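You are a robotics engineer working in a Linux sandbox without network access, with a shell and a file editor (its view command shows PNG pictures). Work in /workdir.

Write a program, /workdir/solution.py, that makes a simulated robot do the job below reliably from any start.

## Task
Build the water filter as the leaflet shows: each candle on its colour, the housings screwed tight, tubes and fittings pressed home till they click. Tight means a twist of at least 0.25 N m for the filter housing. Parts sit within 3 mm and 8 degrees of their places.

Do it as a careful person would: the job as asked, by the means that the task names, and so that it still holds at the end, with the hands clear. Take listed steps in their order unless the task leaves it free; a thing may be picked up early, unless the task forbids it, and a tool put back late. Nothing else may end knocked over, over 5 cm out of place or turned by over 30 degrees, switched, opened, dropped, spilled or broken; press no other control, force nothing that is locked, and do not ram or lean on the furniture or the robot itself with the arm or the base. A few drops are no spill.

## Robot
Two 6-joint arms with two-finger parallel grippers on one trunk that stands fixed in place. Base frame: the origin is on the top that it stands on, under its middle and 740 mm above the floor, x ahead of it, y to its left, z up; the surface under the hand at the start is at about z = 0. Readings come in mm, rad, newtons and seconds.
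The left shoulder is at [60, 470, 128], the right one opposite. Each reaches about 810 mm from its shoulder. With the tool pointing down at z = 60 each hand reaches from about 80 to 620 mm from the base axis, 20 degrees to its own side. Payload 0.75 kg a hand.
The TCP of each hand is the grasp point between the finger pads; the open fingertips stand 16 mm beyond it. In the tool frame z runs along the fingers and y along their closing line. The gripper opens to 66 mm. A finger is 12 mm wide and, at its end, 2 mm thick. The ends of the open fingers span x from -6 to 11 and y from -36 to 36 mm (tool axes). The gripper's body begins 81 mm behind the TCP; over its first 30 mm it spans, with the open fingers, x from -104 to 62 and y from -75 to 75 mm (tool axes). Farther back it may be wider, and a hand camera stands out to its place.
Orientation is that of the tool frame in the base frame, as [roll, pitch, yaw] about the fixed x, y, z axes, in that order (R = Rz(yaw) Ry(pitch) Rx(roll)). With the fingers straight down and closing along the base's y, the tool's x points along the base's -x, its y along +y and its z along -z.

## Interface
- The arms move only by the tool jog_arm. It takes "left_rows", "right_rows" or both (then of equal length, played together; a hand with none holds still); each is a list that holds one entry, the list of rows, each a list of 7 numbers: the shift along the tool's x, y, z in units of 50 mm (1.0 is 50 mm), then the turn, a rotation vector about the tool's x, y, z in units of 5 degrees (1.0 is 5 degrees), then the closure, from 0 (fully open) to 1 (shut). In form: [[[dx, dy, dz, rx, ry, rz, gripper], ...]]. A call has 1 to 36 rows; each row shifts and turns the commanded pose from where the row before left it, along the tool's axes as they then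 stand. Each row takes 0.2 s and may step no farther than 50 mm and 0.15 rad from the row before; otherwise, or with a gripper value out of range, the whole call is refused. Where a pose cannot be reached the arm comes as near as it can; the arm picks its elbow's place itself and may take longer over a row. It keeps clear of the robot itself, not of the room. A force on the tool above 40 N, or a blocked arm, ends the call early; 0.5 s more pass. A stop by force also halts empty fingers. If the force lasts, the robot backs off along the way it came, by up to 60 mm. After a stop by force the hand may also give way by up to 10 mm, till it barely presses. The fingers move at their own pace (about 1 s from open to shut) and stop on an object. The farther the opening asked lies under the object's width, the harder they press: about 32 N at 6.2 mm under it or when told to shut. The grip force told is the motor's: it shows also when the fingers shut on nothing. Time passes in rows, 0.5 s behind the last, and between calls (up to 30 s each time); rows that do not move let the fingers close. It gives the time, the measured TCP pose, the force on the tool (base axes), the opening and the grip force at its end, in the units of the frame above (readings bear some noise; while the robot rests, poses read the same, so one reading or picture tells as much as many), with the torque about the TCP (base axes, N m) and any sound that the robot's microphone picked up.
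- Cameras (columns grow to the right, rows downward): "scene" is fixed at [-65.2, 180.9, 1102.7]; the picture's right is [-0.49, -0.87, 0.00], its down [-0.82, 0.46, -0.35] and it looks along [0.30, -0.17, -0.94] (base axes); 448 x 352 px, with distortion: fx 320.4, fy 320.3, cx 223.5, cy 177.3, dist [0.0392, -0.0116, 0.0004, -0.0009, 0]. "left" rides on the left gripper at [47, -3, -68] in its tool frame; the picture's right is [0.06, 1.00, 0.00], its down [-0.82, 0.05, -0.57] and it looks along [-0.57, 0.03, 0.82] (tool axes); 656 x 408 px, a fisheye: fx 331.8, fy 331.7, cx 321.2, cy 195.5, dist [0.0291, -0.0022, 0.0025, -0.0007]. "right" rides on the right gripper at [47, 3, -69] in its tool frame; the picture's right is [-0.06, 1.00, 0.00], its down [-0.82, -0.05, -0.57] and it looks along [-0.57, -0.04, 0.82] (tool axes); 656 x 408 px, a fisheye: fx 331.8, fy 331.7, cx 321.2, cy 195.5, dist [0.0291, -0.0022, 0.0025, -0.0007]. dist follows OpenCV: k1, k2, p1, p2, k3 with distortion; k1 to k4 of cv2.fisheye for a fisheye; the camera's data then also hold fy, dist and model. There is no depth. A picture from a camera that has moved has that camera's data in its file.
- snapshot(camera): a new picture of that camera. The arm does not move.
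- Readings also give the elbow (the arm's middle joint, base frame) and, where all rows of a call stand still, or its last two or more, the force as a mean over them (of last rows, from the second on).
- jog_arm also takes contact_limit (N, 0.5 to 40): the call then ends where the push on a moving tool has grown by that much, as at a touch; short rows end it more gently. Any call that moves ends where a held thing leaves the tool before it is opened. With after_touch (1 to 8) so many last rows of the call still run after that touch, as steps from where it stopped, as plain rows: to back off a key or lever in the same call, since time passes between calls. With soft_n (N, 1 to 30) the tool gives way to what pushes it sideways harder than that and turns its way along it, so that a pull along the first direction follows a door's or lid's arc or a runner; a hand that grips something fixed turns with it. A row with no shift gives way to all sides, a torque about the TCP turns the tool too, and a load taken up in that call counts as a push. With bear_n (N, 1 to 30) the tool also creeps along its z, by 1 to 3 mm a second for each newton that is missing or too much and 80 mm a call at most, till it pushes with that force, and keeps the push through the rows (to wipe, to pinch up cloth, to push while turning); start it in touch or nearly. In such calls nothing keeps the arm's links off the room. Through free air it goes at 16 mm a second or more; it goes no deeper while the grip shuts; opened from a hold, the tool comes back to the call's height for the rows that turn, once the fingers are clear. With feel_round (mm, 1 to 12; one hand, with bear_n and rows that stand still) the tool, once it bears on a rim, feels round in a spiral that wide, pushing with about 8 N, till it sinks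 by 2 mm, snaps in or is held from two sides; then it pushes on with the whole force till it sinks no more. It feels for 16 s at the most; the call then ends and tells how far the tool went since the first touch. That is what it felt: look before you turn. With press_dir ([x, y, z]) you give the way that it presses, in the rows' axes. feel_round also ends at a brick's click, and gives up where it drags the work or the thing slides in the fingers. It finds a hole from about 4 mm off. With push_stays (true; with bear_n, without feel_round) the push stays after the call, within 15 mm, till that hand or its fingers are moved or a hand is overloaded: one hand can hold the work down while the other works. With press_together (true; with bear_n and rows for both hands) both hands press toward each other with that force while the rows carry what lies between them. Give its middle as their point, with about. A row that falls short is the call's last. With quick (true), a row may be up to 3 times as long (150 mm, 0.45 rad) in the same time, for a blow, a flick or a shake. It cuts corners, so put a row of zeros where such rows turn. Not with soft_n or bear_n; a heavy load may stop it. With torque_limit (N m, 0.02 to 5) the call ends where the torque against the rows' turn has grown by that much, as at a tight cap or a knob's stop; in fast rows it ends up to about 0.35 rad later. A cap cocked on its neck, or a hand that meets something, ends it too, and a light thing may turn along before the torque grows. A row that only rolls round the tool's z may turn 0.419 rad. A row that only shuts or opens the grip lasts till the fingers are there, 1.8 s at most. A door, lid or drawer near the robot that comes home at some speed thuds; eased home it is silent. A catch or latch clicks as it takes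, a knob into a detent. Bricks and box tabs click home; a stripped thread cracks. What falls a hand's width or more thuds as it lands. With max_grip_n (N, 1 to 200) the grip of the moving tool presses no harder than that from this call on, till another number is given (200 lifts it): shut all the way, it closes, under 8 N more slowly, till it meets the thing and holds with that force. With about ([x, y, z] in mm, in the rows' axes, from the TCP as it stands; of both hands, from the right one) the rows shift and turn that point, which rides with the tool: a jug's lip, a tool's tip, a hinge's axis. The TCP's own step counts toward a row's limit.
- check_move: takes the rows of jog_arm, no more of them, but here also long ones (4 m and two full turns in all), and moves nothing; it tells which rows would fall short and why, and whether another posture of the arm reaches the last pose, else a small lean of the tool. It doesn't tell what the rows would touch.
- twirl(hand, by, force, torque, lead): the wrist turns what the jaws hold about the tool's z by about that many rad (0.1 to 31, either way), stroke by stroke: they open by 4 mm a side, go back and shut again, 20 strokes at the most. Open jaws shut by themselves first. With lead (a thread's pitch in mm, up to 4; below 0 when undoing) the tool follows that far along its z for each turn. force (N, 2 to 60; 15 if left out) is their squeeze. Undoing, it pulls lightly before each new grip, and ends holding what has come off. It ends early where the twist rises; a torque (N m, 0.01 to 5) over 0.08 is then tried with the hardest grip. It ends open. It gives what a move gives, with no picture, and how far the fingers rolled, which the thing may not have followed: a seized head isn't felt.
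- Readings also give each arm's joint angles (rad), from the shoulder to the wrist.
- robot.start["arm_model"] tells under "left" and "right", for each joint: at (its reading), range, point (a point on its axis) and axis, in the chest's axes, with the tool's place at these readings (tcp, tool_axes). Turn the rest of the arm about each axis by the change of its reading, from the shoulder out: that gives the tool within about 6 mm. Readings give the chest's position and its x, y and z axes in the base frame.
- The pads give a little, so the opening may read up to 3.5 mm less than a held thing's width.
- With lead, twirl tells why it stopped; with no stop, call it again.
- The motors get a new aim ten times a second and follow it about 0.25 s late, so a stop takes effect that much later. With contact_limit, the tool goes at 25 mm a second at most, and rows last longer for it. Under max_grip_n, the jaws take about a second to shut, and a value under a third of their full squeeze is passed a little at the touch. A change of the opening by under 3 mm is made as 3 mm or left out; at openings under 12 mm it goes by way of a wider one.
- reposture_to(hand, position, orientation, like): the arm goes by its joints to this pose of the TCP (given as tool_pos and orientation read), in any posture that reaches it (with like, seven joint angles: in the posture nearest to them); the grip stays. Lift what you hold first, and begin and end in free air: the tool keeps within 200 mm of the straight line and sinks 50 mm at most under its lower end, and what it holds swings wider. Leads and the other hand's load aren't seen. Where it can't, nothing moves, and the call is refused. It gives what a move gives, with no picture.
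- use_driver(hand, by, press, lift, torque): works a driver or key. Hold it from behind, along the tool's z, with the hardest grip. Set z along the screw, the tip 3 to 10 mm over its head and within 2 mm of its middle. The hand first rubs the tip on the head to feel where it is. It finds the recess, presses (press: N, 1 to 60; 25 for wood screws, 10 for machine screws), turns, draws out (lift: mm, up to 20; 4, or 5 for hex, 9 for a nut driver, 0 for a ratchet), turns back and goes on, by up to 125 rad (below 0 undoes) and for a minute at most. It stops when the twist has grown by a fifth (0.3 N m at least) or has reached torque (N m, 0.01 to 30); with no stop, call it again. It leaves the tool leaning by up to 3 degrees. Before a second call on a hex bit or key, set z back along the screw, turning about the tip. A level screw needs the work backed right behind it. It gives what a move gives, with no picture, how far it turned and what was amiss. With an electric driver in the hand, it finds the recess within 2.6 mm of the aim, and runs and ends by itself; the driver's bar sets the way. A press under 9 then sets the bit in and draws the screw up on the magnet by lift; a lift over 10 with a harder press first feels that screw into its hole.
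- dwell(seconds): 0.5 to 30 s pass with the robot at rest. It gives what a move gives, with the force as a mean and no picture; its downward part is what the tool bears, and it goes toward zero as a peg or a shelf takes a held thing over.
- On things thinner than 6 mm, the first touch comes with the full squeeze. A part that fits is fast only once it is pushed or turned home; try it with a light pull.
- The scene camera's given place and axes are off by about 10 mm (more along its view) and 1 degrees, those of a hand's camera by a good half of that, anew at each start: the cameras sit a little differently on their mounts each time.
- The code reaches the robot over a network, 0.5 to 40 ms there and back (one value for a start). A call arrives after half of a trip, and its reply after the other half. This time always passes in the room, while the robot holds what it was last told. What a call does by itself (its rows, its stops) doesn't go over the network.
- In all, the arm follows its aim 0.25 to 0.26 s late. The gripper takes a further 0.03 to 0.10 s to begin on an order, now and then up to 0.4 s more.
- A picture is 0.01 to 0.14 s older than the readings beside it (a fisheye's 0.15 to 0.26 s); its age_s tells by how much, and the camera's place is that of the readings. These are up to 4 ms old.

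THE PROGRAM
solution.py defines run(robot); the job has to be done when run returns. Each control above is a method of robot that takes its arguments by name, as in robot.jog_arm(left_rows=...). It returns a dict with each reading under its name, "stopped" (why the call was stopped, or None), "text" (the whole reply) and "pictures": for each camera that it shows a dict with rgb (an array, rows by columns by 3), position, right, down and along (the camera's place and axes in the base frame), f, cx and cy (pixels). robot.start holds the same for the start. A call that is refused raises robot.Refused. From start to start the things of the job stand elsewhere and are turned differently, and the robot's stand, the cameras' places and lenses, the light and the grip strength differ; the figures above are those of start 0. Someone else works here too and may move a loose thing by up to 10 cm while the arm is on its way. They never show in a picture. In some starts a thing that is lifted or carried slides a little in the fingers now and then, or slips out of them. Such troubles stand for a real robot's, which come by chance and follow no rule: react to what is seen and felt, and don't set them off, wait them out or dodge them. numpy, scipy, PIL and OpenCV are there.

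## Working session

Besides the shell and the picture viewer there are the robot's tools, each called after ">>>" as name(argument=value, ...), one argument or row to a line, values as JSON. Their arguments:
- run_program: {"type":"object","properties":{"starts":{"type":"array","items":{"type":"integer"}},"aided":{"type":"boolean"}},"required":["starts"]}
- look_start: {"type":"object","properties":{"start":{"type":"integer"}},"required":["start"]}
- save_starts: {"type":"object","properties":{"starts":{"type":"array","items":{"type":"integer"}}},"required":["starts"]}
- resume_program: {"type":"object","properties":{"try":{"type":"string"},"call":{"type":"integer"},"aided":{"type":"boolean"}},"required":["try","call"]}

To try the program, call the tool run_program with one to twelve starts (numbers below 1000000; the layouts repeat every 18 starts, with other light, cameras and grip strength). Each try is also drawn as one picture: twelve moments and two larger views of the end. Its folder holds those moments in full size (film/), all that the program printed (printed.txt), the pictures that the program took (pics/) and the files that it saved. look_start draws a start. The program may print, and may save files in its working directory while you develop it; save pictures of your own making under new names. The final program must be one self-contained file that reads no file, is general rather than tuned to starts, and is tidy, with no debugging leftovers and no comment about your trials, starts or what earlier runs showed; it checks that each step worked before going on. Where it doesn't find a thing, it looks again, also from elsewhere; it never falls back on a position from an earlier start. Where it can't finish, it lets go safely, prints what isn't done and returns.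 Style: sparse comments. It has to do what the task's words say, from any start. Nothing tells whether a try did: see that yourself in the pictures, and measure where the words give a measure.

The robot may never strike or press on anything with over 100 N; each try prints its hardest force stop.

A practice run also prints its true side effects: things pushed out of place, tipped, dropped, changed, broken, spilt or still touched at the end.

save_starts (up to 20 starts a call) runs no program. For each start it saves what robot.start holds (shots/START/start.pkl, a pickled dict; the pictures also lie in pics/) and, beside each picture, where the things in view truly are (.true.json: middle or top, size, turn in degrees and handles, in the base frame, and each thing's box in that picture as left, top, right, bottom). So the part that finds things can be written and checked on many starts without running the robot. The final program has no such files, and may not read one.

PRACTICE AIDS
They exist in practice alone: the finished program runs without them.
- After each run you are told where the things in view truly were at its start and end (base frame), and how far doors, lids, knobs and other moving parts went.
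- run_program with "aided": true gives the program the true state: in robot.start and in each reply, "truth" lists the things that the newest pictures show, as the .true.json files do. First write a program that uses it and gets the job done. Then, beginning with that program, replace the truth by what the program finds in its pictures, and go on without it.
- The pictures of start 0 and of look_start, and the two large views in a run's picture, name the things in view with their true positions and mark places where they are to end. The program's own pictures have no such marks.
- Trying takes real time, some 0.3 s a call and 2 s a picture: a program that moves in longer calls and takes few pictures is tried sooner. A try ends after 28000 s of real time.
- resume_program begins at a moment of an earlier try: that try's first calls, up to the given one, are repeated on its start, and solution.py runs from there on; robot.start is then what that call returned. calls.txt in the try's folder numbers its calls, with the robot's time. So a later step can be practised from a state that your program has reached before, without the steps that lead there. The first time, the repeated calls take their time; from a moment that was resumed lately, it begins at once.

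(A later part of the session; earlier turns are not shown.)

```bash
cd /workdir && cat src/b_kit.py src/c_arm.py
```

```text
# ---------------------------------------------------------------- the kit

PLATE, DISC, COLLET = 30., 44., 47.8
NEAR_ROW, LEAFLET = -66.9, 425.
BOSSES = {'cream': 90., 'black': 0., 'green': -90.}
COLLETS = [(NEAR_ROW, y, 'blue') for y in (70, 20, -20, -70)] + [(NEAR_ROW, 120, 'black'), (0, 147.9, 'orange')]
HEAD_POSTS = ([(0, y, 23.5, PLATE, DISC) for y in BOSSES.values()] + [(0, y, 6, DISC, 56) for y in BOSSES.values()] +
              [(x, y, 8, PLATE, COLLET) for x, y, _ in COLLETS] + [(0, -147.9, 8, PLATE, COLLET), (NEAR_ROW, -120, 3, PLATE, 46)])


def head_model(eye):
    edges = [circle([0, y, DISC], 19.9, 48, colour, 'grey') for colour, y in BOSSES.items()]
    edges += [far(circle([x, y, COLLET], 7.88, 28, colour, 'grey'), eye, .1) for x, y, colour in COLLETS]
    edges.append(far(circle([0, -147.9, COLLET], 5.3, 20, 'grey', 'dark', hole=True), eye, .1))
    x0, x1, y, z = -89.9, 39.33, 169.65, DISC - 15.83
    sides = [([x0, -y + 6, z], [x0, y - 6, z], [-1, 0, 0], 60), ([x1, -y + 6, z], [x1, y - 6, z], [1, 0, 0], 60),
             ([x0 + 6, y, z], [x1 - 6, y, z], [0, 1, 0], 30), ([x0 + 6, -y, z], [x1 - 6, -y, z], [0, -1, 0], 30)]
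    return edges + [far(line(*side, 'white', 'wood'), eye, 0) for side in sides]


def ring_model(eye):
    return flanks(circle([0, 0, 2], 26.2, 60, None).points, 2, eye, 'red')


def candle_model(colour):
    return lambda eye: [far(circle([0, 0, 75], 19.1, 60, 'white'), eye, 0), near(circle([0, 0, 70.2], 18.8, 60, None, colour), eye, .1),
                        circle([0, 0, 75], 6.3, 30, 'white', hole=True), *flanks(post(10, 66, 16), 18.5, eye, colour),
                        near(circle([0, 0, 5], 18.5, 60, colour), eye, .08)]


DOME = lathe((27.2, 14), (27.2, 88), (26, 92), (12, 100))
BUNG_CAP = lathe((12, 8.9), (12, 16), (11.6, 17))
KNOB = np.r_[lathe((14, 1), (14, 15.5), n=10), lathe((11, 19))]
BARREL = shift(z=33.3) @ turn('x', -90)
ELBOW = [lathe((8.1, 21.5), (8.3, 33), (8, 35.2), (7.2, 37.2), (5.9, 38.9), (4.2, 40.2), (2.1, 41)),
         apply(BARREL, lathe((8, 0), (8, 18.2), (7, 22.4)))]
HOOK = np.r_[bend(26, 135, 26, 180, 90, 12), bend(38.5, 135, 26, 90, 0, 12), post(132, 125, 3, y=64.5)]


def tube_path(foot):
    return np.r_[[[0, 25, foot]], bend(14.6, 38.4, 10.4, 0, 90, 5), bend(-14.6, 38.4, 10.4, 90, 180, 5), [[0, -25, foot]]]


def housing_model(eye):
    return [near(circle([0, 0, 0], 28.2, 90, 'blue'), eye, .02), outline([DOME], eye, 2, None)]


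def gauge_model(eye):
    return [circle([0, 0, 42], 18.3, 90, 'white', 'dark'), near(circle([0, 0, 26.7], 20, 60, None), eye, .05)]


def mouth_model(eye):
    return [circle([0, 0, 22.4], 4.7, 24, None, hole=True)] if unit(eye - 22.4 * UP)[2] > .3 else []


def elbow_model(eye):
    return [outline(ELBOW, eye, .9, 'amber'), *placed(mouth_model, BARREL)(eye)]


def shoulder_model(eye):
    """The spout is a mirror: only what faces upward stands out, which is the shoulder of its collar and its hook."""
    return [near(circle([0, 0, 35], 8.5, 60, 'grey'), eye, -.3)]


def spout_model(eye):
    return shoulder_model(eye) + flanks(HOOK, 4, eye, None)


def disc(outer, inner=0.):
    return lambda x, y: np.maximum(np.hypot(x, y) - outer, inner - np.hypot(x, y) if inner else -outer)


def bar(y0, y1, radius):
    return lambda x, y: np.hypot(x, y - np.clip(y, y0, y1)) - radius


def cloud(points, radius):
    return [(x, y, radius, z - radius, z + radius) for x, y, z in points]


# A part's frame lies at the middle of its foot. model: its edges as it stands; whole: those with its stem free. rest: its pose
# where it is kept. mark: the material, the height and the shape of its top; yaws: the turns of that shape that differ; nudges:
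# other poses that show much the same top. posts: upright cylinders (x, y, radius, bottom, top) that it fills.
Kind = namedtuple('Kind', 'count model rest mark posts yaws nudges whole', defaults=([0], [], None))
KINDS = {
    'ring': Kind(3, ring_model, shift(z=16), ('red', 2, disc(28.5, 23.8)), [(0, 0, 28, 0, 4)]),
    **{colour + ' candle': Kind(1, candle_model(colour), shift(), ('white', 75, disc(18.5, 5.9)), [(0, 0, 18.5, 0, 75)]) for colour in BOSSES},
    'bung': Kind(3, body('yellow', 1.1, BUNG_CAP), shift(z=5), ('yellow', 14, disc(12.5)), [(0, 0, 12, 0, 17)]),
    'housing': Kind(3, housing_model, shift(), ('glass', 88, disc(27)), [(0, 0, 28, 0, 100)]),
    'tube': Kind(2, body('blue', 1.3, *pipe(tube_path(17.5), 4.75)), shift(z=5), ('blue', 49, bar(-24, 24, 5)),
                 [(0, y, 5, 0 if abs(y) > 20 else 44, 53) for y in np.linspace(-25, 25, 7)], range(-90, 90, 15),
                 [shift(y=8), shift(y=-8)], body('blue', 1., *pipe(tube_path(0), 4.75))),
    'gauge': Kind(1, gauge_model, shift(z=5), ('white', 42, disc(18.3)), [(0, 0, 20, 0, 42)]),
    'elbow': Kind(1, elbow_model, shift(z=4.5) @ turn('x', -4), ('orange', 33, bar(0, 15, 8)), [(0, 0, 8, 0, 41), (0, 15, 8, 25, 41)],
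                  range(-180, 180, 30), [shift(y=7) @ turn('z', yaw) @ shift(y=-7) for yaw in (180, 35, -35, 145, -145, 70, -70, 110, -110)]),
    'knob': Kind(1, body('teal', 1., KNOB), shift(), ('teal', 12, disc(14)), [(0, 0, 13.5, 0, 19)], [0], [turn('z', 12), turn('z', 24)]),
    'spout': Kind(1, shoulder_model, shift(z=4) @ turn('x', -2), None,
                  [(0, 0, 8.5, 0, 35), (0, 0, 5, 35, 135), *cloud(HOOK[::2], 5.5)]),
}


def candidates(picture, kind):
    """Poses at which the picture shows the top of such a part."""
    colour, height, shape = kind.mark
    colours, seen, spots = picture.plan_view(kind.rest[2, 3] + height)
    match = (tint(colours, colour) * seen).astype(np.float32)
    x, y = np.meshgrid(*[np.arange(-34., 35, 2)] * 2)
    scores = []
    for yaw in np.radians(kind.yaws):
        gap = shape(x * np.cos(yaw) + y * np.sin(yaw), y * np.cos(yaw) - x * np.sin(yaw))
        inside, beside = gap < 0, (gap > 1) & (gap < 6)
        beside = beside / np.maximum(np.hypot(x, y), 3) ** 2
        scores.append(cv2.filter2D(match, -1, inside / inside.sum() - beside / beside.sum()))
    best, which, found = np.max(scores, 0), np.argmax(scores, 0), []
    while best.max() > .38 and len(found) < 7:
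        peak = np.unravel_index(best.argmax(), best.shape)
        found.append(upright(spots[peak], kind.yaws[which[peak]]) @ pose(kind.rest[:3, :3]) @ shift(z=-height))
        best[np.linalg.norm(spots - spots[peak], axis=-1) < 30] = 0
    return found


def refine(picture, model, T, sigma, reaches=(10, 6, 3, 2), nudges=(), enough=.7):
    return best_fit([(picture, picture.camera, model)], T, sigma, reaches, nudges, enough)


def find_border(pictures, heading, beyond, longest):
    """The nearest straight end of the wooden top toward a heading: a frame with x across it, and its seen length."""
    way, points = turn('z', heading)[:3, 0], []
    for picture in pictures:
        colours, seen, spots = picture.plan_view(0.)
        wood, pale = (seen & (tint(colours, name) > .4) for name in ('wood', 'grey'))
        step = -np.round(way[1::-1]).astype(int)
        ends = wood & ~np.roll(wood, step, (0, 1)) & np.roll(pale, 8 * step, (0, 1)) & (spots @ way > beyond)
        points.append(spots[ends])
    points, lines = np.concatenate(points), []
    for yaw in heading + np.arange(-25, 25.1, 1):
        x, y, _ = apply(turn('z', -yaw), points).T
        for level in np.unique(np.round(x / 4) * 4):
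            along = np.unique(np.round(y[np.abs(x - level) < 4] / 4)) * 4
            if len(along) > 35:
                along = max((along[(along >= first) & (along < first + longest)] for first in along), key=len)
                lines.append((len(along) - .15 * level / np.cos(np.radians(yaw - heading)), yaw, level, along[1], along[-2]))
    if not lines:
        return None, 0
    _, yaw, level, first, last = max(lines)
    return turn('z', yaw) @ shift(level, (first + last) / 2), last - first


# ---------------------------------------------------------------- the arms

JOINTS = [0, 1, 3, 4, 5, 6]
DOWN = pose(np.diag([-1., 1., -1.]))
OPEN = 66.
PLAY = np.array([5., 8., 8., 4., 2., 5.]) / 1000
STIFFNESS = np.array([320., 320., 320., 55., 55., 55.]) * 1000


def hand_at(p, yaw=0., lean=0., bank=0.):
    """Fingers down; lean swings them ahead about their closing line, bank swings them sideways."""
    return upright(p, yaw) @ turn('x', bank) @ turn('y', -lean) @ DOWN


class Arm:
    def __init__(self, robot, side):
        self.robot, self.side = robot, side
        start = robot.start
        model = start['arm_model'][side]
        self.axes = unit(np.array(model['axis'], float)[JOINTS])
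        self.points = np.array(model['point'], float)[JOINTS] + start['chest position']
        self.zero = np.array(model['at'])[JOINTS]
        self.limits = np.array(model['range'])[JOINTS]
        self.home = pose(Rotation.from_matrix(np.array(model['tool_axes']).T).as_matrix(),
                         np.add(model['tcp'], start['chest position']))
        self.offsets, self.base, self.slack = np.zeros(6), np.zeros(3), np.zeros(6)
        self.heard = ''
        self.read(start)
        self.closure = 1 - min(self.width / OPEN, 1.)
        shot = start['pictures'][side]
        axes = Rotation.from_matrix(np.array([shot['right'], shot['down'], shot['along']]).T).as_matrix()
        self.mount = inv(self.tool) @ pose(axes, shot['position'])

    def links(self, q):
        T, axes, points = np.eye(4), [], []
        for axis, point, angle in zip(self.axes, self.points, q - self.zero):
            axes.append(T[:3, :3] @ axis)
            points.append(apply(T, point))
            R = rot(axis * angle)
            T = T @ pose(R, point - R @ point)
        return T @ self.home, np.array(axes), np.array(points)

    def chain(self, q):
        T, axes, points = self.links(q)
        return T, np.c_[np.cross(axes, T[:3, 3] - points), axes].T

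    def bones(self, q):
        """The crook of the upper arm, and points along the forearm."""
        _, axes, points = self.links(q)
        crook = points[1] + .98 * rot(-.2 * axes[1]) @ (points[2] - points[1])
        return np.r_[[crook], np.linspace(points[2], points[4], 5)]

    def solve(self, T, q):
        for _ in range(40):
            now, J = self.chain(q)
            miss = np.r_[T[:3, 3] - now[:3, 3], 200 * rotvec(T[:3, :3] @ now[:3, :3].T)]
            if np.abs(miss).max() < .005:
                return q
            J[3:] *= 200
            step = np.linalg.solve(J.T @ J + 4 * np.eye(6), J.T @ miss)
            q = q + step * min(1., .5 / np.abs(step).max())
        return None

    def true_pose(self, q):
        return pose(p=self.base) @ self.chain(q + self.offsets)[0]

    def joints_for(self, T):
        """Joint readings that put the fingers at T, elbow up and wrist unflipped; None if there are none."""
        T = pose(p=-self.base) @ T
        wrist = T[:3, 3] - 200 * T[:3, 2] - self.points[1]
        heading = np.arctan2(wrist[1], wrist[0])
        sign = self.axes[0, 2]
        twist = (heading - np.arctan2(-T[0, 1], T[1, 1]) + np.pi) % (2 * np.pi) - np.pi
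        q = self.solve(T, np.array([sign * heading, 0, 1.6, 0, 1.4, sign * twist]))
        if q is None:
            return None
        q = q - self.offsets
        inside = (q > self.limits[:, 0] + .04).all() and (q < self.limits[:, 1] - .04).all()
        return q if inside else None

    def read(self, reply):
        self.reply = reply
        told = pose(Rotation.from_euler('xyz', reply[self.side + '_orientation']).as_matrix(), reply[self.side + '_tool_pos'])
        coarse = np.array(reply[self.side + '_joint angles'])[JOINTS]
        q = self.solve(told, coarse)
        self.q = coarse if q is None or np.abs(q - coarse).max() > .01 else q
        self.width = reply[self.side + '_gripper_width']
        self.force, self.torque = np.array(reply[self.side + '_force']), np.array(reply[self.side + '_torque'])
        self.heard += reply.get('heard') or ''

    @property
    def tool(self):
        return self.true_pose(self.q)

    def jog(self, rows, **options):
        for k in range(0, len(rows), 36):
            self.read(self.robot.jog_arm(**{self.side + '_rows': [rows[k:k + 36]]}, **options))
            if self.reply['stopped']:
                break
        return self.reply

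    def still(self, n):
        return [[0., 0., 0., 0., 0., 0., self.closure]] * n

    def rows(self, A, B, stride):
        way, spin = B[:3, 3] - A[:3, 3], rotvec(A[:3, :3].T @ B[:3, :3])
        n = max(1, int(np.ceil(max(np.linalg.norm(way) / stride, np.linalg.norm(spin) / .14))))
        return [[*map(float, (A[:3, :3] @ rot(spin * k / n)).T @ way / n / 50), *map(float, np.degrees(spin) / n / 5), self.closure]
                for k in range(n)]

    def drive(self, goals, stride, wait=0, **options):
        """Runs through joint goals in straight lines, taking up the play that friction leaves in each joint."""
        before, aim = self.q, self.chain(self.q + self.slack)[0]
        q, slack, rows = self.q, self.slack, []
        for goal in goals:
            (A, _), (B, J) = self.chain(q), self.chain(goal)
            ending = np.linalg.lstsq(J, np.r_[B[:3, 3] - A[:3, 3], rotvec(B[:3, :3] @ A[:3, :3].T)], rcond=None)[0]
            moves = np.abs(ending) > 4e-4
            slack = np.where(moves, np.sign(ending) * np.maximum(PLAY, np.sign(ending) * slack), slack)
            target = self.chain(goal + slack)[0]
            rows += self.rows(aim, target, stride)
            q, aim = goal, target
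        self.jog(rows + self.still(wait), **options)
        ran = np.abs(self.q - before) > .002
        left = np.clip(q + slack - self.q, -1.6 * PLAY, 1.6 * PLAY)
        self.slack = np.where(ran & moves, np.sign(ending) * PLAY, left)
        if self.reply['stopped']:
            self.slack = np.zeros(6)
        return self.reply['stopped']

    def move(self, *path, stride=40., wait=0, **options):
        goals = [self.joints_for(T) for T in path]
        if any(goal is None for goal in goals):
            raise Trouble('a pose is out of reach')
        return self.drive(goals, stride, wait, **options)

    def reach(self, *path, **options):
        if self.move(*path, **options):
            raise Trouble('the %s arm was stopped' % self.side)

    def push(self, rows, **options):
        self.jog(self.still(rows), **options)
        self.slack = np.zeros(6)

    def bear(self, force, point):
        """Winds the soft joints up so that a point of the tool pushes with this force alone."""
        T, J = self.chain(self.q)
        wanted = np.r_[force + self.force, np.cross(T[:3, :3] @ point, force) + 1000 * self.torque]
        self.jog(self.rows(T, self.chain(self.q + J.T @ wanted / STIFFNESS)[0], 3.))
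        self.slack = np.zeros(6)

    def may_go(self, T):
        """Whether the robot lets the hand come down to T, which it may refuse beside its own plinth."""
        inward = (self.points[1] - T[:3, 3]) * [1, 1, 0]
        if np.linalg.norm(inward) > 230:
            return True
        T = pose(p=3 * unit(inward) - 2 * UP) @ T
        goals = [self.joints_for(goal) for goal in (shift(z=200 - T[2, 3]) @ T, T @ shift(z=-50), T)]
        if any(q is None for q in goals):
            return False
        poses = [self.chain(q)[0] for q in (*np.linspace(self.q, goals[0], 4), *goals[1:])]
        rows = [[*map(float, to_vec(inv(a) @ b) / spread(50, 5)), .4] for a, b in zip(poses, poses[1:])]
        return 'fall short' not in self.robot.check_move(**{self.side + '_rows': [rows]})['text']

    def settle(self, T, tip=(0, 0, 15), within=.5, height=1., tries=8):
        """Brings a point of the tool to where pose T puts it; small errors are left to the finer wrist joints."""
        tip = np.asarray(tip, float)
        for _ in range(tries):
            now = self.tool
            miss = np.r_[apply(T, tip) - apply(now, tip), rotvec(T[:3, :3] @ now[:3, :3].T)]
            if np.hypot(*miss[:2]) < within and abs(miss[2]) < height and np.linalg.norm(miss[3:]) < .015:
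                return True
            J = self.chain(self.q + self.offsets)[1]
            J[:3] += np.cross(J[3:].T, now[:3, :3] @ tip).T
            weight = np.array([1, 1, .6 * within / height, 30, 30, 30])
            J, miss = J * weight[:, None], miss * weight
            best = None
            for used in ([3, 4], [3, 4, 5], [0, 3, 4, 5], [1, 3, 4, 5], [2, 3, 4, 5], [1, 2, 3, 4, 5], [0, 1, 2, 3, 4, 5]):
                step = np.zeros(6)
                step[used] = np.linalg.lstsq(J[:, used], miss, rcond=None)[0]
                cost = np.sum((J @ step - miss) ** 2) + np.sum((J[:, used] * .0008) ** 2)
                if best is None or cost < best[0]:
                    best = cost, step
            if self.drive([self.q + best[1]], 10.):
                return False
        return False

    def grip(self, width, **options):
        self.closure = float(np.clip(1 - width / OPEN, 0, 1))
        self.jog(self.still(2), **options)
        return self.width

    def look(self, masked=True):
        self.jog(self.still(1))
        picture = Picture(self.robot.snapshot(camera=self.side)['pictures'][self.side], self.tool, self.mount, self.width)
        picture.q = self.q
        if masked:
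            picture.mask_fingers()
        return picture
```

```bash
cd /workdir && cat src/d_calib.py src/e_room.py
```

```text
# ---------------------------------------------------------------- calibration

def find_head(picture):
    """The filter head, from its green and its cream seat."""
    spots = {colour: [picture.on_level(b.mean(0), DISC) for b in picture.blobs(colour, 120)] for colour in ('green', 'cream')}
    best = Fit(None, 0, 0)
    for green in spots['green']:
        for cream in spots['cream']:
            way = cream - green
            if abs(np.linalg.norm(way) - 180) < 25:
                guess = upright((green + cream) / 2 * [1, 1, 0], np.degrees(np.arctan2(-way[0], way[1])))
                found = fit([(picture, picture.camera, head_model)], guess, spread(20, 6), (20, 12, 6, 3, 2))
                if found.hits > best.hits:
                    best = found
    return best


def fit_mount(arm, pictures):
    """Where the camera really sits, from the outlines of the fingers."""
    views = [(p, np.eye(4), finger_model(p.width)) for p in pictures]
    given = inv(arm.mount)
    best = max((fit(views, given, spread(8, .5), (24, 12, 6, 3, 2), start=nudge @ given) for nudge in [np.eye(4), *around(6, 4)]),
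               key=lambda found: found.hits)
    if best.hits < .45 * best.tried:
        raise Trouble('the fingers are not seen clearly')
    arm.mount = inv(best.T)


def fit_joints(arm, sightings, head, head_known):
    """Joint offsets that make all sightings of the head agree; returns the head's pose."""
    loose, tight = spread(50, 10), spread(2, .5)
    sure = np.r_[np.radians([1 if head_known else .01, .6, .6, 2, 2, 3]), (2, 2, 3) if head_known else (.01, .01, 3)]

    def misses(x):
        arm.offsets, arm.base = x[:6], x[6:9]
        T = upright([*x[9:11], 0], x[11]) if not head_known else head
        out = [to_vec(inv(arm.true_pose(q) @ arm.mount) @ T @ inv(seen)) / spread(.5, .15) for q, seen in sightings]
        return np.r_[np.ravel(out), x[:9] / sure]

    x = least_squares(misses, np.r_[arm.offsets, arm.base, head[:2, 3], yaw_of(head)], loss='soft_l1', x_scale=[.01] * 6 + [1] * 6).x
    arm.offsets, arm.base = x[:6], x[6:9]
    return head if head_known else upright([*x[9:11], 0], x[11])


SURVEYS = {
    'right': [((-25, -10, 200), 0, 0, 0), ((-70, -60, 150), 0, 20, 0), ((-10, -110, 160), 80, 0, 0), ((-10, 20, 150), 55, 25, 0),
              ((-30, 80, 160), -50, 0, 0), ((-50, 0, 160), 0, -10, -20)],
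    'left': [((-20, 200, 230), -80, 10, 0), ((-50, 130, 205), -70, 28, 0), ((-70, 150, 205), -20, 10, -20), ((-10, 170, 205), -120, 10, 0),
             ((-10, 190, 205), -85, 0, 0)],
}


def calibrate(arm, head=None):
    """Looks at the head and the fingers from several sides to learn the camera's mount and the joints' offsets."""
    known = head is not None
    if not known:
        for spot in ((280, -170, 240), (280, -260, 240), (260, -80, 240), (210, -170, 260), (350, -170, 240)):
            arm.move(hand_at(spot), wait=1)
            found = find_head(arm.look(masked=False))
            if found.hits > 150:
                head = upright(found.T[:3, 3] * [1, 1, 0], yaw_of(found.T))
                break
        else:
            raise Trouble('the filter head is not found')
    pictures = []
    for k, (spot, *angles) in enumerate(SURVEYS[arm.side]):
        T = head @ hand_at(spot, *angles)
        while arm.joints_for(T) is None and np.linalg.norm(T[:3, 3] - arm.points[1]) > 400:
            T = pose(p=10 * unit((arm.points[1] - T[:3, 3]) * [1, 1, 0])) @ T
        arm.closure = (0., .45, 0., .3, 0., .15)[k]
        arm.move(T, wait=2)
        pictures.append(arm.look(masked=False))
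    fit_mount(arm, pictures)
    sightings = []
    for picture in pictures:
        picture.mount = arm.mount
        picture.mask_fingers()
    for _ in range(2):
        sightings = []
        for picture in pictures:
            picture.tool = arm.true_pose(picture.q)
            view = [(picture, picture.camera, head_model)]
            found = fit(view, head, spread(20, 6), (20, 12, 6, 3, 2))
            if found.hits < .6 * found.tried:
                found = max(found, find_head(picture), key=lambda f: f.hits)
            if found.hits > max(110, .5 * found.tried):
                sightings.append((picture.q, inv(picture.camera) @ found.T))
                head = fit_joints(arm, sightings, head, known)
        if len(sightings) == len(pictures):
            break
    if len(sightings) < 3:
        raise Trouble('the %s arm could not be calibrated' % arm.side)
    return head


# ---------------------------------------------------------------- the work place

def posts_at(T, posts):
    posts = np.array(posts, float)
    feet, tops = apply(T, posts[:, [0, 1, 3]]), apply(T, posts[:, [0, 1, 4]])
    return np.c_[(feet + tops)[:, :2] / 2, posts[:, 2], np.sort([feet[:, 2], tops[:, 2]], 0).T]


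class Part:
    def __init__(self, name):
        self.name, self.sort, self.kind = name, name.split()[-1], KINDS[name]
        self.T = self.hold = self.source = self.place = None
        self.moved = self.fitted = self.done = False
        self.slide = np.eye(4)

    def posts(self, T=None):
        return posts_at(self.T if T is None else T, self.kind.posts)

    def points(self):
        return np.concatenate([circle([x, y, z], r, 8 if r > 10 else 3, None).points for x, y, r, *ends in self.kind.posts for z in ends])


def block(xs, ys, zs):
    return np.array(np.meshgrid(*(np.linspace(a, b, int(abs(b - a) / 22) + 2) for a, b in (xs, ys, zs)))).reshape(3, -1).T


BODY = np.concatenate([block((-20, 20), (-77, 77), (-75, -105)), block((-38, 30), (-17, 17), (-87, -135)),
                       block((45, 62), (-10, 10), (-68, -97)), block((-30, 30), (-30, 30), (-160, -225))[::2],
                       apply(shift(-98, 0, -95) @ turn('y', 27), block((0, 40), (-26, 26), (0, -34)))])


def hand_points(width):
    points = []
    for z in (15, 5, -8, -22, -38, -55, -72):
        back, front = np.interp(z, (-72, -55, 15), (-20, -28, -1.2)), np.interp(z, (-72, -55, -38, 15), (20, 30, 20, 8.7))
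        faces = np.interp(z, (-55, 15), (6.5, 0)), np.interp(z, (-55, -38, 15), (28, 25, 2))
        points += [(x, side * (width / 2 + y), z) for x in np.linspace(back, front, 3) for y in faces for side in (-1, 1)]
    return np.r_[points, BODY]


class Room:
    """What is known of the things on the table."""

    def __init__(self, arms):
        self.parts = [Part(name) for name, kind in KINDS.items() for _ in range(kind.count)]
        self.fixed = [(0, 0, 55, 0, 100), (0, 0, 28, 0, 600)] + [(*arm.points[0, :2], 60, 0, 150) for arm in arms]
        self.wall = self.leaflet = self.head = None
        self.rack_yaw = self.tray_yaw = 0.

    def posts(self, without=None):
        others = [part.posts() for part in self.parts if part.T is not None and part.hold is None and part is not without]
        return np.concatenate([self.fixed, posts_at(self.head, HEAD_POSTS), *others])

    def screens(self, without=None):
        """The fitted parts, as posts that hide what lies behind them."""
        return [post + ([0, 0, -2.5, 0, -11] if part.name == 'housing' else [0, 0, 1, 0, 0])
                for part in self.parts if part.fitted and part.name != 'ring' and part is not without for post in part.posts()]

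    def assembly(self, eye):
        """The edges of the head and of the housings that are tight on it."""
        housings = [placed(housing_model, part.place) for part in self.parts if part.done and part.name == 'housing']
        return head_model(eye) + [edge for model in housings for edge in model(eye)]

    def move_head(self, T):
        T = upright(T[:3, 3] * [1, 1, 0], yaw_of(T))
        for part in self.parts:
            if part.fitted:
                part.T = T @ inv(self.head) @ part.T
        self.head = T

    def gaps(self, points, posts):
        across = np.hypot(points[:, :1] - posts[:, 0], points[:, 1:2] - posts[:, 1]) - posts[:, 2]
        over = np.maximum(posts[:, 3] - points[:, 2:], points[:, 2:] - posts[:, 4])
        gaps = (np.hypot(across.clip(0), over.clip(0)) + np.maximum(across, over).clip(None, 0)).min(1)
        if self.wall is not None:
            gaps = np.minimum(gaps, 4 - apply(inv(self.wall), points)[:, 0])
        if self.leaflet is not None:
            x, y, z = apply(inv(self.leaflet[0] @ turn('y', 26)), points).T
            gaps = np.minimum(gaps, np.max([-x, np.abs(y) - self.leaflet[1], z - 295], 0))
        return gaps

    def spare(self, T, hand, posts):
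        """The least room that the hand has at T, less a margin that grows toward the wrist."""
        points = apply(T, hand)
        gaps = np.minimum(self.gaps(points, posts), np.where(hand[:, 2] < -45, points[:, 2] - 35, np.inf))
        return (gaps - np.interp(hand[:, 2], (-90, 15), (8, 1.5))).min()

    def elbow_room(self, arm, q):
        return self.gaps(arm.bones(q), np.array(self.fixed[:2])).min() - 45

    def update(self, picture):
        """Takes over the places of the loose parts that a picture shows, and returns these parts."""
        picture, sightings, seen = picture.behind(self.screens()), [], []
        loose = [part for part in self.parts if not part.fitted and part.hold is None and part.kind.mark]
        for name, kind in {part.name: part.kind for part in loose}.items():
            for T in candidates(picture, kind):
                found = refine(picture, kind.model, T, spread((8, 8, 2), (.5, .5, 10)), (6, 3, 2), kind.nudges, .8)
                whole = sum(len(edge.points) for edge in kind.model(apply(inv(found.T), picture.camera[:3, 3])))
                if found.hits > .55 * whole and apart(found.T, picture.camera) < 340:
                    sightings.append((found.hits / whole, name, found.T))
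        sightings.sort(key=lambda s: -s[0])
        sightings = [s for k, s in enumerate(sightings) if all(apart(s[2], t[2]) > (44 if s[1] == t[1] == 'tube' else 24) for t in sightings[:k])]
        for limit in (30, 140, np.inf):
            for sighting in list(sightings):
                distances = {part: 150 if part.T is None else apart(part.T, sighting[2]) for part in loose
                             if part.name == sighting[1] and part not in seen}
                part = min(distances, key=distances.get, default=None)
                if part and distances[part] < min(limit, 151):
                    part.T = sighting[2]
                    seen.append(part)
                    sightings = [s for s in sightings if s is not sighting]
        rings = [part.T for part in seen if part.name == 'ring']
        if len(rings) > 1:
            self.rack_yaw = np.degrees(np.arctan2(*(rings[0] - rings[1])[1::-1, 3]))
        for T in rings:
            T[:] = upright(T[:3, 3], self.rack_yaw)
        self.read_tray(seen)
        return seen

    def read_tray(self, seen):
        """The gauge and the elbow tell how their tray is turned, and where in it the spout stands."""
        gauge, elbow, spout = (next(part for part in self.parts if part.name == name) for name in ('gauge', 'elbow', 'spout'))
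        if gauge in seen and elbow in seen and abs(apart(gauge.T, elbow.T) - 60.4) < 6:
            self.tray_yaw = np.degrees(np.arctan2(*(elbow.T - gauge.T)[1::-1, 3])) + 53.4
        elif elbow in seen and abs(yaw_of(turn('z', -self.tray_yaw) @ elbow.T)) > 7:
            self.tray_yaw = yaw_of(elbow.T)
        if gauge in seen:
            gauge.T = upright(gauge.T[:3, 3], self.tray_yaw)
        for part, offset in ((elbow, (48, -.8)), (gauge, (84, -49.3))):
            if part in seen and not spout.moved:
                spout.T = upright(part.T[:3, 3] * [1, 1, 0], self.tray_yaw) @ shift(*offset) @ spout.kind.rest


def apart(A, B):
    return np.linalg.norm(A[:2, 3] - B[:2, 3])


def strain(room, arm, T):
    """How awkward a pose is for an arm."""
    stretch = np.linalg.norm(T[:3, 3] - 200 * T[:3, 2] - arm.points[1])
    q = arm.joints_for(T) if stretch < 600 else None
    if q is None or room.elbow_room(arm, q) < 0:
        return np.inf
    wrist, *sides = np.linalg.norm((apply(T, [(0, 0, -200), (0, 57, -49), (0, 0, -49), (0, -57, -49)]) - arm.points[1])[:, :2], axis=1)
    excess = np.maximum([(stretch - 500) / 30, (170 - wrist) / 30, (150 - min(sides)) / 7, (.7 - abs(q[4])) / .1], 0)
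    return np.sum(excess ** 2) + (q[5] / 1.2) ** 2 + q[3] ** 2


def cost(room, arm, poses, hand, posts, bound=np.inf):
    total = 0.
    for T in poses:
        spare = room.spare(T, hand, posts)
        total += ((max(14 - spare, 0) / 6) ** 2 + 30 * max(-spare, 0)) / len(poses)
    for T in poses:
        total += strain(room, arm, T) / len(poses) if total < bound else 0
    if total < bound and T[2, 3] < 160 and strain(room, arm, raised(arm, T, 160)) == np.inf:
        total += 50
    return total


def raised(arm, T, level):
    """T brought up to a level, and toward the shoulder if it has to be."""
    T = shift(z=max(level - T[2, 3], 0)) @ T
    inward = unit((arm.points[1] - T[:3, 3] + 200 * T[:3, 2]) * [1, 1, 0])
    for _ in range(20):
        if np.linalg.norm(T[:3, 3] - 200 * T[:3, 2] - arm.points[1]) > 599.9:
            T = pose(p=5 * inward) @ T
    return T


def straight(arm, first, last):
    """Joint goals that carry the tool along a straight line; None if it cannot go there."""
    A, B = arm.true_pose(first), arm.true_pose(last)
    steps = int(np.abs(last - first).max() / .12 + apart(A, B) / 50) + 2
    way = [arm.joints_for(pose(arm.true_pose(q)[:3, :3], p)) for q, p in zip(np.linspace(first, last, steps), np.linspace(A[:3, 3], B[:3, 3], steps))]
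    return None if any(q is None for q in way) or np.abs(np.diff(way, axis=0)).max() > .4 else way


def crossings(arm, start, goal):
    """Ways from above one pose to above another: the direct ones from low to high, then those round by the middle of the table."""
    for detour, level in [*product([None], range(60, 361, 30)), *product((60, 120), (180, 240, 300))]:
        corners = [raised(arm, start, level), raised(arm, goal, level)]
        if detour:
            corners[1:1] = [raised(arm, pose(p=detour * unit(([330, -200, 0] - T[:3, 3]) * [2, 1, 0])) @ T, level) for T in corners]
        corners = [arm.joints_for(T) for T in corners]
        if any(q is None for q in corners):
            continue
        legs = list(zip(corners, corners[1:]))
        yield [q for a, b in legs for q in np.linspace(a, b, int(np.abs((b - a) * [2.5, 2, 2, 1, 1, 1]).max() / .12) + 2)]
        lines = [straight(arm, a, b) for a, b in legs]
        if all(lines):
            yield sum(lines, [])


def travel(room, arm, goal, part=None):
    """Goes up, over and down to a pose, on the first way that is clear for the hand and what it holds."""
    posts, hand, start = room.posts(part), hand_points(max(arm.width, OPEN * (1 - arm.closure))), arm.tool
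    load = apply(part.hold, part.points()) if part else hand[:12]
    last, best = arm.joints_for(goal), (-12, None)
    floor = 45 if all(other.fitted for other in room.parts if other.name == 'housing') else 100
    ends = [min(room.spare(T, hand, posts), 0) for T in (start, goal)]

    def spare(T):
        away = min(apart(T, start), apart(T, goal), 40)
        wanted = min(10, *(end + .1 * np.linalg.norm(T[:3, 3] - E[:3, 3]) * (away > 5) for end, E in zip(ends, (start, goal))))
        below = min(room.gaps(apply(T, load), posts).min(), apply(T, load)[:, 2].min() - floor) - .4 * away if away > 5 else np.inf
        return min(room.spare(T, hand, posts) - wanted, below)

    for over in crossings(arm, start, goal) if last is not None else ():
        poses, least = [arm.true_pose(q) for q in over], np.inf
        for T in poses + [*np.linspace(start, poses[0], 5)[1:-1], *np.linspace(goal, poses[-1], 5)[1:-1]]:
            least = min(least, spare(T)) if least > best[0] else least
        if least > best[0] + 1:
            least = min(least, *(room.elbow_room(arm, q) for q in over))
        if least > best[0] + 1:
            best = least, [*over[:-1:2], over[-1], last]
        if best[0] > -1:
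            break
    way = best[1]
    if way is None:
        raise Trouble('there is no clear way for the %s arm' % arm.side)
    if best[0] < -1: log(' tight way', best[0])  #dev
    if arm.drive([q for q, before in zip(way, [arm.q] + way) if np.abs(q - before).max() > 1e-4] or way[-1:], 45., wait=1):
        raise Trouble('the %s arm met something on its way' % arm.side)


def vantage(room, arm, spot):
    """A good pose from which to look down on a spot."""
    hand, posts, best = hand_points(OPEN), room.posts(), (np.inf, None)
    for lean in (0, 15, 30, -15):
        for yaw in range(-180, 180, 20):
            T = hand_at([*spot[:2], 0], yaw, lean)
            sight = T[:3, :3] @ [-.33, 0, 1]
            T[:3, 3] += sight * 275 / sight[2] - T[:3, :3] @ arm.mount[:3, 3]
            score = (lean / 15) ** 2 + cost(room, arm, [T], hand, posts, best[0])
            if score < best[0]:
                best = score, T
    return best[1] if best[0] < 60 else None
```

```bash
cd /workdir && cat exp.py dev.py build.py ed.py dry.py off.py idx.py lg.py
```

```text
def run(robot):
    J=begin(robot)
    def guard(f,*a):
        try: f(*a)
        except Exception as e:
            log('FAILED',f.__name__,a,e if isinstance(e,Trouble) else traceback.format_exc())
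            try:
                arm=J.busy; J.recover(arm)
                if J.loads[arm]: J.put_back(arm)
            except Exception: log(traceback.format_exc())
            return True
    n=sum(p.done for p in J.room.parts)
    for k,(name,x,y) in enumerate(J.steps()):
        if k<n: continue
        if k==6: guard(J.free_bungs)
        if name=='elbow' and J.room.parts[-1].hold is None: guard(J.pass_spout); checkpoint(J)
        if guard(J.install,name,x,y):
            p=next(p for p in J.room.parts if p.name==name and not p.done); p.done=True
            if name=='housing': p.place=shift(x,y,32.7)
        checkpoint(J)
    guard(J.park,J.right); log('END',J.robot.n,J.robot.t)


import pickle, traceback, time
np.set_printoptions(precision=2, suppress=True, linewidth=200)
_log = open('log.txt', 'w')
def log(*a, **k):
    print(*a, file=_log, **k); _log.flush()
def dg(T):
    x = to_vec(T); return np.r_[x[:3], np.degrees(x[3:])]
class Spy:
    def __init__(s, robot, n=0):
        s._r = robot; s.n = n; s.start = robot.start; s.Refused = robot.Refused; s.truth = None; s.t = 0
    def __getattr__(s, name):
        f = getattr(s._r, name)
        def call(**kw):
            r = f(**kw); s.n += 1; s.truth = r.get('truth') or s.truth; s.t = r.get('t', s.t)
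            extra = [l for l in r['text'].split('\n') if not l.startswith(('left', 'right', 'chest', 't:', 'taken', 'stops so far', 'stopped in', 'hardest press'))]
            if extra or r.get('stopped'): log('   #%d t=%.0f' % (s.n, s.t), name, (r.get('stopped') or '').split('; the comm')[0], extra)
            return r
        return call
_look = Arm.look
PICS = []
def _dlook(self, *a, **k):
    p = _look(self, *a, **k)
    n = self.robot.n
    pickle.dump(dict(data=p.data, tool=p.tool, mount=p.mount, width=p.width, q=p.q, side=self.side, truth=self.robot.truth), open('p%04d.pkl' % n, 'wb'))
    p.n = n
    return p
Arm.look = _dlook
STATE = None
def save_state(J):
    arms = {a.side: {k: getattr(a, k) for k in ('offsets', 'base', 'slack', 'mount', 'closure', 'axes', 'points', 'zero', 'limits', 'home', 'side')} for a in (J.right, J.left)}
    room = {k: v for k, v in vars(J.room).items() if k != 'parts'}
    parts = [{k: v for k, v in vars(p).items() if k != 'kind'} for p in J.room.parts]
    pickle.dump((J.robot.n, arms, room, parts), open('s%04d.pkl' % J.robot.n, 'wb')); log('STATE', J.robot.n)
def checkpoint(J):
    J.right.jog(J.right.still(1)); save_state(J)
def begin(robot):
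    if STATE is None:
        J = Job(Spy(robot)); J.prepare(); checkpoint(J); return J
    import base64
    n, arms, room, parts = pickle.loads(base64.b64decode(STATE)); robot = Spy(robot, n)
    init = Arm.__init__
    def restore(a, robot, side):
        a.robot = robot; a.heard = ''; vars(a).update(arms[side]); a.read(robot.start)
    Arm.__init__ = restore; J = Job(robot); Arm.__init__ = init
    vars(J.room).update(room)
    for p, d in zip(J.room.parts, parts): vars(p).update(d); p.kind = KINDS[p.name]
    J.loads[J.right] = next((p for p in J.room.parts if p.hold is not None), None); J.busy = J.left if J.left.tool[1, 3] < 350 else J.right
    return J
TN={'cream candle':'sediment','black candle':'carbon','green candle':'mineral'}
def nt(J,name,T):
    name=getattr(name,'name',name); name=TN.get(name,name)
    ts=[t for t in J.robot.truth or [] if name in t['name']]
    if ts:
        t=min(ts,key=lambda t:np.linalg.norm(np.array(t['centre'][:2])-T[:2,3])); return 'TRUE %s z%s tilt %s yaw %s'%(t['centre'][:2],t['foot_top_z'],t['tilt'],t['yaw'])
    return ''
import sys,glob,base64
s=''.join(open(f).read() for f in sorted(glob.glob('/workdir/src/*.py')))
clean=''.join(l for l in s.splitlines(True) if not l.strip().startswith('log(') and not l.rstrip().endswith('#dev'))
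open('/workdir/sol.py','w').write(s+'\ndef log(*a): pass\ndef nt(*a): pass\n')
if len(sys.argv)==1: s=clean
if len(sys.argv)>1:
    s+=open('/workdir/dev.py').read()
    for f in sys.argv[1:]:
        s+=open(f).read() if f.endswith('.py') else 'STATE = %r\n'%base64.b64encode(open(f,'rb').read())
open('/workdir/solution.py','w').write(s)
A,B,C,D,R,F=['/workdir/src/'+n for n in ('a_vision.py','b_kit.py','c_arm.py','d_calib.py','e_room.py','f_job.py')]
def sub(f,a,b):
    s=open(f).read(); assert s.count(a)==1,(f,s.count(a),a); open(f,'w').write(s.replace(a,b))
def between(f,a,z,b):
    s=open(f).read(); assert s.count(a)==1,(f,s.count(a),a); i=s.index(a); j=s.index(z,i+len(a)) if z else len(s); open(f,'w').write(s[:i]+b+s[j:])
import sys,time
from off import *
import sol
def drive(a,goals,*x,**k): a.q=goals[-1]; a.width=66*(1-a.closure)
Arm.drive=drive; Arm.may_go=lambda a,T:True
def dry(f,only=None):
    J=job(f); R=J.room; out=[]; sol.log=lambda *a: out.append('tight%d@%s'%(a[1],sys._getframe(2).f_code.co_name)); R.leaflet=(R.leaflet[0]@shift(y=R.leaflet[1]-214),214)
    for a in (J.right,J.left): a.q=a.joints_for(hand_at([280,np.sign(a.points[0,1])*400,260]))
    def take(arms,part,place):
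        t=time.time(); res=[]
        for a in arms: J.chosen=None; res.append((*J.plan(a,part,place),a,J.chosen))
        e,G,part.place,a,ch=min(res,key=lambda r:r[0])
        if e>12 or part.sort in only[:2]: out.append('%s %s %s'%(part.sort,[round(r[0]) if r[0]<1e9 else 'inf' for r in res],ch and (ch[0][0],)+ch[1:5]+ch[6:]))
        if G is None: raise Trouble('noplan')
        J.use(a); a.closure=0
        T=vantage(R,a,part.T[:2,3])
        if T is None: out.append('NOVANTAGE')
        else: travel(R,a,T)
        h=HOLDS[part.sort]; a.closure=1-h.opening/66; travel(R,a,part.T@G@shift(z=-50)); part.hold=inv(G); J.loads[a]=part
        a.closure=1-h.width/66; a.move(shift(z=h.draw+15)@part.T@G); return a
    def put(a,part):
        travel(R,a,shift(z=SOCKETS[part.sort].entry+18)@R.head@part.place@inv(part.hold),part)
        a.move(shift(z=40)@R.head@part.place@inv(part.hold)); part.T=R.head@part.place; part.hold=J.loads[a]=None
    for name,x,y in J.steps():
        part=next(p for p in R.parts if p.name==name and not p.done); place=shift(x,y,SOCKETS[part.sort].level)@turn('z',180*(name=='spout'))
        try:
            if only and part.sort not in only: raise Trouble('')
            if name=='elbow':
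                s=R.parts[-1]; put(take([J.left],s,shift(0,147.9,31)@turn('z',20)),s); take([J.right],s,shift(0,-147.9,30)@turn('z',180))
            if part.T is None: raise Trouble('unknown')
            if name=='spout' and part.hold is None: raise Trouble('')
            a=J.right if name=='spout' else take([J.right,J.left] if name in('tube','gauge') else [J.left] if name=='elbow' else [J.right],part,place)
            put(a,part)
        except Trouble as t:
            if str(t): out.append('!! %s %s'%(name,t))
        part.T=R.head@place; part.hold=None; part.fitted=part.done=True
        for a in J.loads:
            if J.loads[a] is part: J.loads[a]=None
    print(f.split('/')[1][9:],'|'.join(out).replace(', ',',').replace("'",''),flush=True)
if __name__=='__main__':
    from multiprocessing import Pool
    from functools import partial
    Pool(2).map(partial(dry,only=sys.argv[1:]),sorted(glob.glob('runs/02[14]_*/s0061.pkl')),1)
from sol import *
import pickle,glob
from mont import mont
np.set_printoptions(precision=2, suppress=True, linewidth=200)
def load(f): return pickle.load(open(f,'rb'))
def dg(T):
    x = to_vec(T); return np.r_[x[:3], np.degrees(x[3:])]
def P(run,n):
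    d=load(glob.glob(f'/workdir/runs/{run}*/p{n:04d}.pkl')[0]); p=Picture(d['data'],d['tool'],d['mount'],d['width']); p.q=d['q']; p.truth=d['truth']; p.side=d['side']; p.n=n; p.mask_fingers(); return p
def show(p,items=(),scale=1,crop=None,reach=2):
    im=cv2.resize(np.ascontiguousarray(p.data['rgb'][...,::-1]),None,fx=scale,fy=scale,interpolation=cv2.INTER_CUBIC)
    def dots(uv,col):
        for q in (np.asarray(uv).reshape(-1,2)+.5)*scale-.5:
            if 0<=q[0]<im.shape[1]-1 and 0<=q[1]<im.shape[0]-1: im[int(q[1]):int(q[1])+2,int(q[0]):int(q[0])+2]=col
    for T,model in items:
        Tc=inv(p.camera)@T
        if not callable(model): dots(p.project(apply(Tc,model)),(255,0,255)); continue
        for e in model(inv(Tc)[:3,3]):
            dots(p.project(apply(Tc,e.points)),(0,0,255)); dots(p.trace(Tc,e,reach)[1],(0,255,0))
    if crop is not None:
        c,h=crop; c=np.asarray(c,float)
        if len(c)==3: c=p.project(apply(inv(p.camera),c))
        im=cv2.getRectSubPix(im,(int(2*h*scale),int(2*h*scale)),tuple(float(round(v*scale))+.5 for v in c))
    cv2.putText(im,str(p.n),(3,14),0,.5,(0,255,255),1)
    return im
def rect(p,T,ax,ay,rx,ry,s=2,step=20):
    X,Y=np.meshgrid(np.arange(rx[0],rx[1],1/s),np.arange(ry[0],ry[1],1/s))
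    Q=X[...,None]*np.array(ax,float)+Y[...,None]*np.array(ay,float)
    uv=p.project(apply(inv(p.camera)@T,Q)).astype(np.float32)
    im=cv2.remap(np.ascontiguousarray(p.data['rgb'][...,::-1]),uv,None,cv2.INTER_CUBIC)
    ov=im.copy()
    for x in np.arange(np.ceil(rx[0]/step)*step,rx[1],step):
        u=int((x-rx[0])*s); cv2.line(ov,(u,0),(u,9999),(0,255,0),1); cv2.putText(im,'%d'%x,(u+1,10),0,.33,(0,0,255),1)
    for y in np.arange(np.ceil(ry[0]/step)*step,ry[1],step):
        v=int((y-ry[0])*s); cv2.line(ov,(0,v),(9999,v),(0,255,0),1); cv2.putText(im,'%d'%y,(1,v-1),0,.33,(0,0,255),1)
    return cv2.addWeighted(im,.8,ov,.2,0)
def job(f):
    n,arms,room,parts=load(glob.glob(f)[0]); J=Job.__new__(Job)
    for side in arms:
        a=Arm.__new__(Arm); vars(a).update(arms[side]); a.q=a.zero; a.width=66; setattr(J,side,a)
    J.room=Room([J.right,J.left]); vars(J.room).update(room)
    for p,d in zip(J.room.parts,parts): vars(p).update(d); p.kind=KINDS[p.name]
    J.loads={J.right:None,J.left:None}; J.busy=None
    return J
if __name__=='__main__':
    import sys
    mont([show(P(sys.argv[1],int(n))) for n in sys.argv[3:]],int(sys.argv[2]),'/workdir/v/a.png')
from off import *
import os
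IDX=load('idx.pkl') if os.path.exists('idx.pkl') else {}
if __name__=='__main__':
    for f in sorted(glob.glob('runs/02[4-9]_start*/p[0-9]*.pkl')+glob.glob('runs/03*_start*/p[0-9]*.pkl')):
        k=(f.split('/')[1],int(f[-8:-4]))
        if k not in IDX:
            d=load(f); IDX[k]=dict(cam=d['tool']@d['mount'],tool=d['tool'],width=d['width'],truth=d['truth'] or [],side=d['side'])
    pickle.dump(IDX,open('idx.pkl','wb')); print(len(IDX))
def views(name,maxd=250,cond=lambda t:True):
    out=[]
    for k,v in IDX.items():
        for t in v['truth']:
            if name in t['name'] and cond(t):
                c=apply(inv(v['cam']),t['centre']); d=np.linalg.norm(c)
                if d<maxd and c[2]>0 and abs(c[0]/c[2])<1.2 and -.62<c[1]/c[2]<.3: out.append((k,t,d))
    return out
def PP(k):
    d=load(f'/workdir/runs/{k[0]}/p{k[1]:04d}.pkl'); p=Picture(d['data'],d['tool'],d['mount'],d['width']); p.q=d['q']; p.truth=d['truth']; p.side=d['side']; p.n='%s/%d'%(k[0][9:],k[1]); p.mask_fingers(); return p
def true_T(t,c,tiltx=0):
    return upright(t['centre'],t['yaw']+90)@turn('x',tiltx)@pose(p=-np.array(c,float))
TN={'cream candle':'sediment','black candle':'carbon','green candle':'mineral'}
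_F={}
def frame(run):
    "my frame <- true frame"
    if run not in _F:
        J=job(sorted(glob.glob(f'runs/{run}/s0*.pkl'))[0]); ts=[t for k,v in IDX.items() if k[0]==run and k[1]<61 for t in v['truth']]; a=[];b=[]
        for p in J.room.parts:
            c=[t['centre'][:2] for t in ts if TN.get(p.name,p.name) in t['name']]
            if p.T is not None and c and p.sort not in('elbow','spout'):
                c=min(c,key=lambda c:np.linalg.norm(c-p.T[:2,3]))
                if np.linalg.norm(c-p.T[:2,3])<25: a.append(c); b.append(p.T[:2,3])
        a=np.c_[a,np.zeros(len(a))]; x=least_squares(lambda x:(apply(upright([*x[:2],0],x[2]),a)[:,:2]-b).ravel(),[0,0,0],loss='soft_l1').x
        _F[run]=upright([*x[:2],0],x[2])
    return _F[run]
import sys,re,glob
run,sort,pat=sys.argv[1:4]
for f in sorted(glob.glob(f'runs/{run}*/log.txt')):
    on=False
    for l in open(f):
        if l.startswith('====='):
            on=re.search(sort,l)
            if on: print('=',f.split('/')[1][9:],l[6:].strip())
        elif on and re.search(pat,l):
            l=re.sub(r'(\d\.\d)\d+',r'\1',l); l=re.sub(r' +',' ',l).replace('[ ','[').replace(' ]',']').replace('.0,',',').replace('.0]',']').replace('TRUE ','T').replace('jog_arm ','').replace('the ','')
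            print(l.rstrip()[:int(sys.argv[4]) if len(sys.argv)>4 else 150])
```

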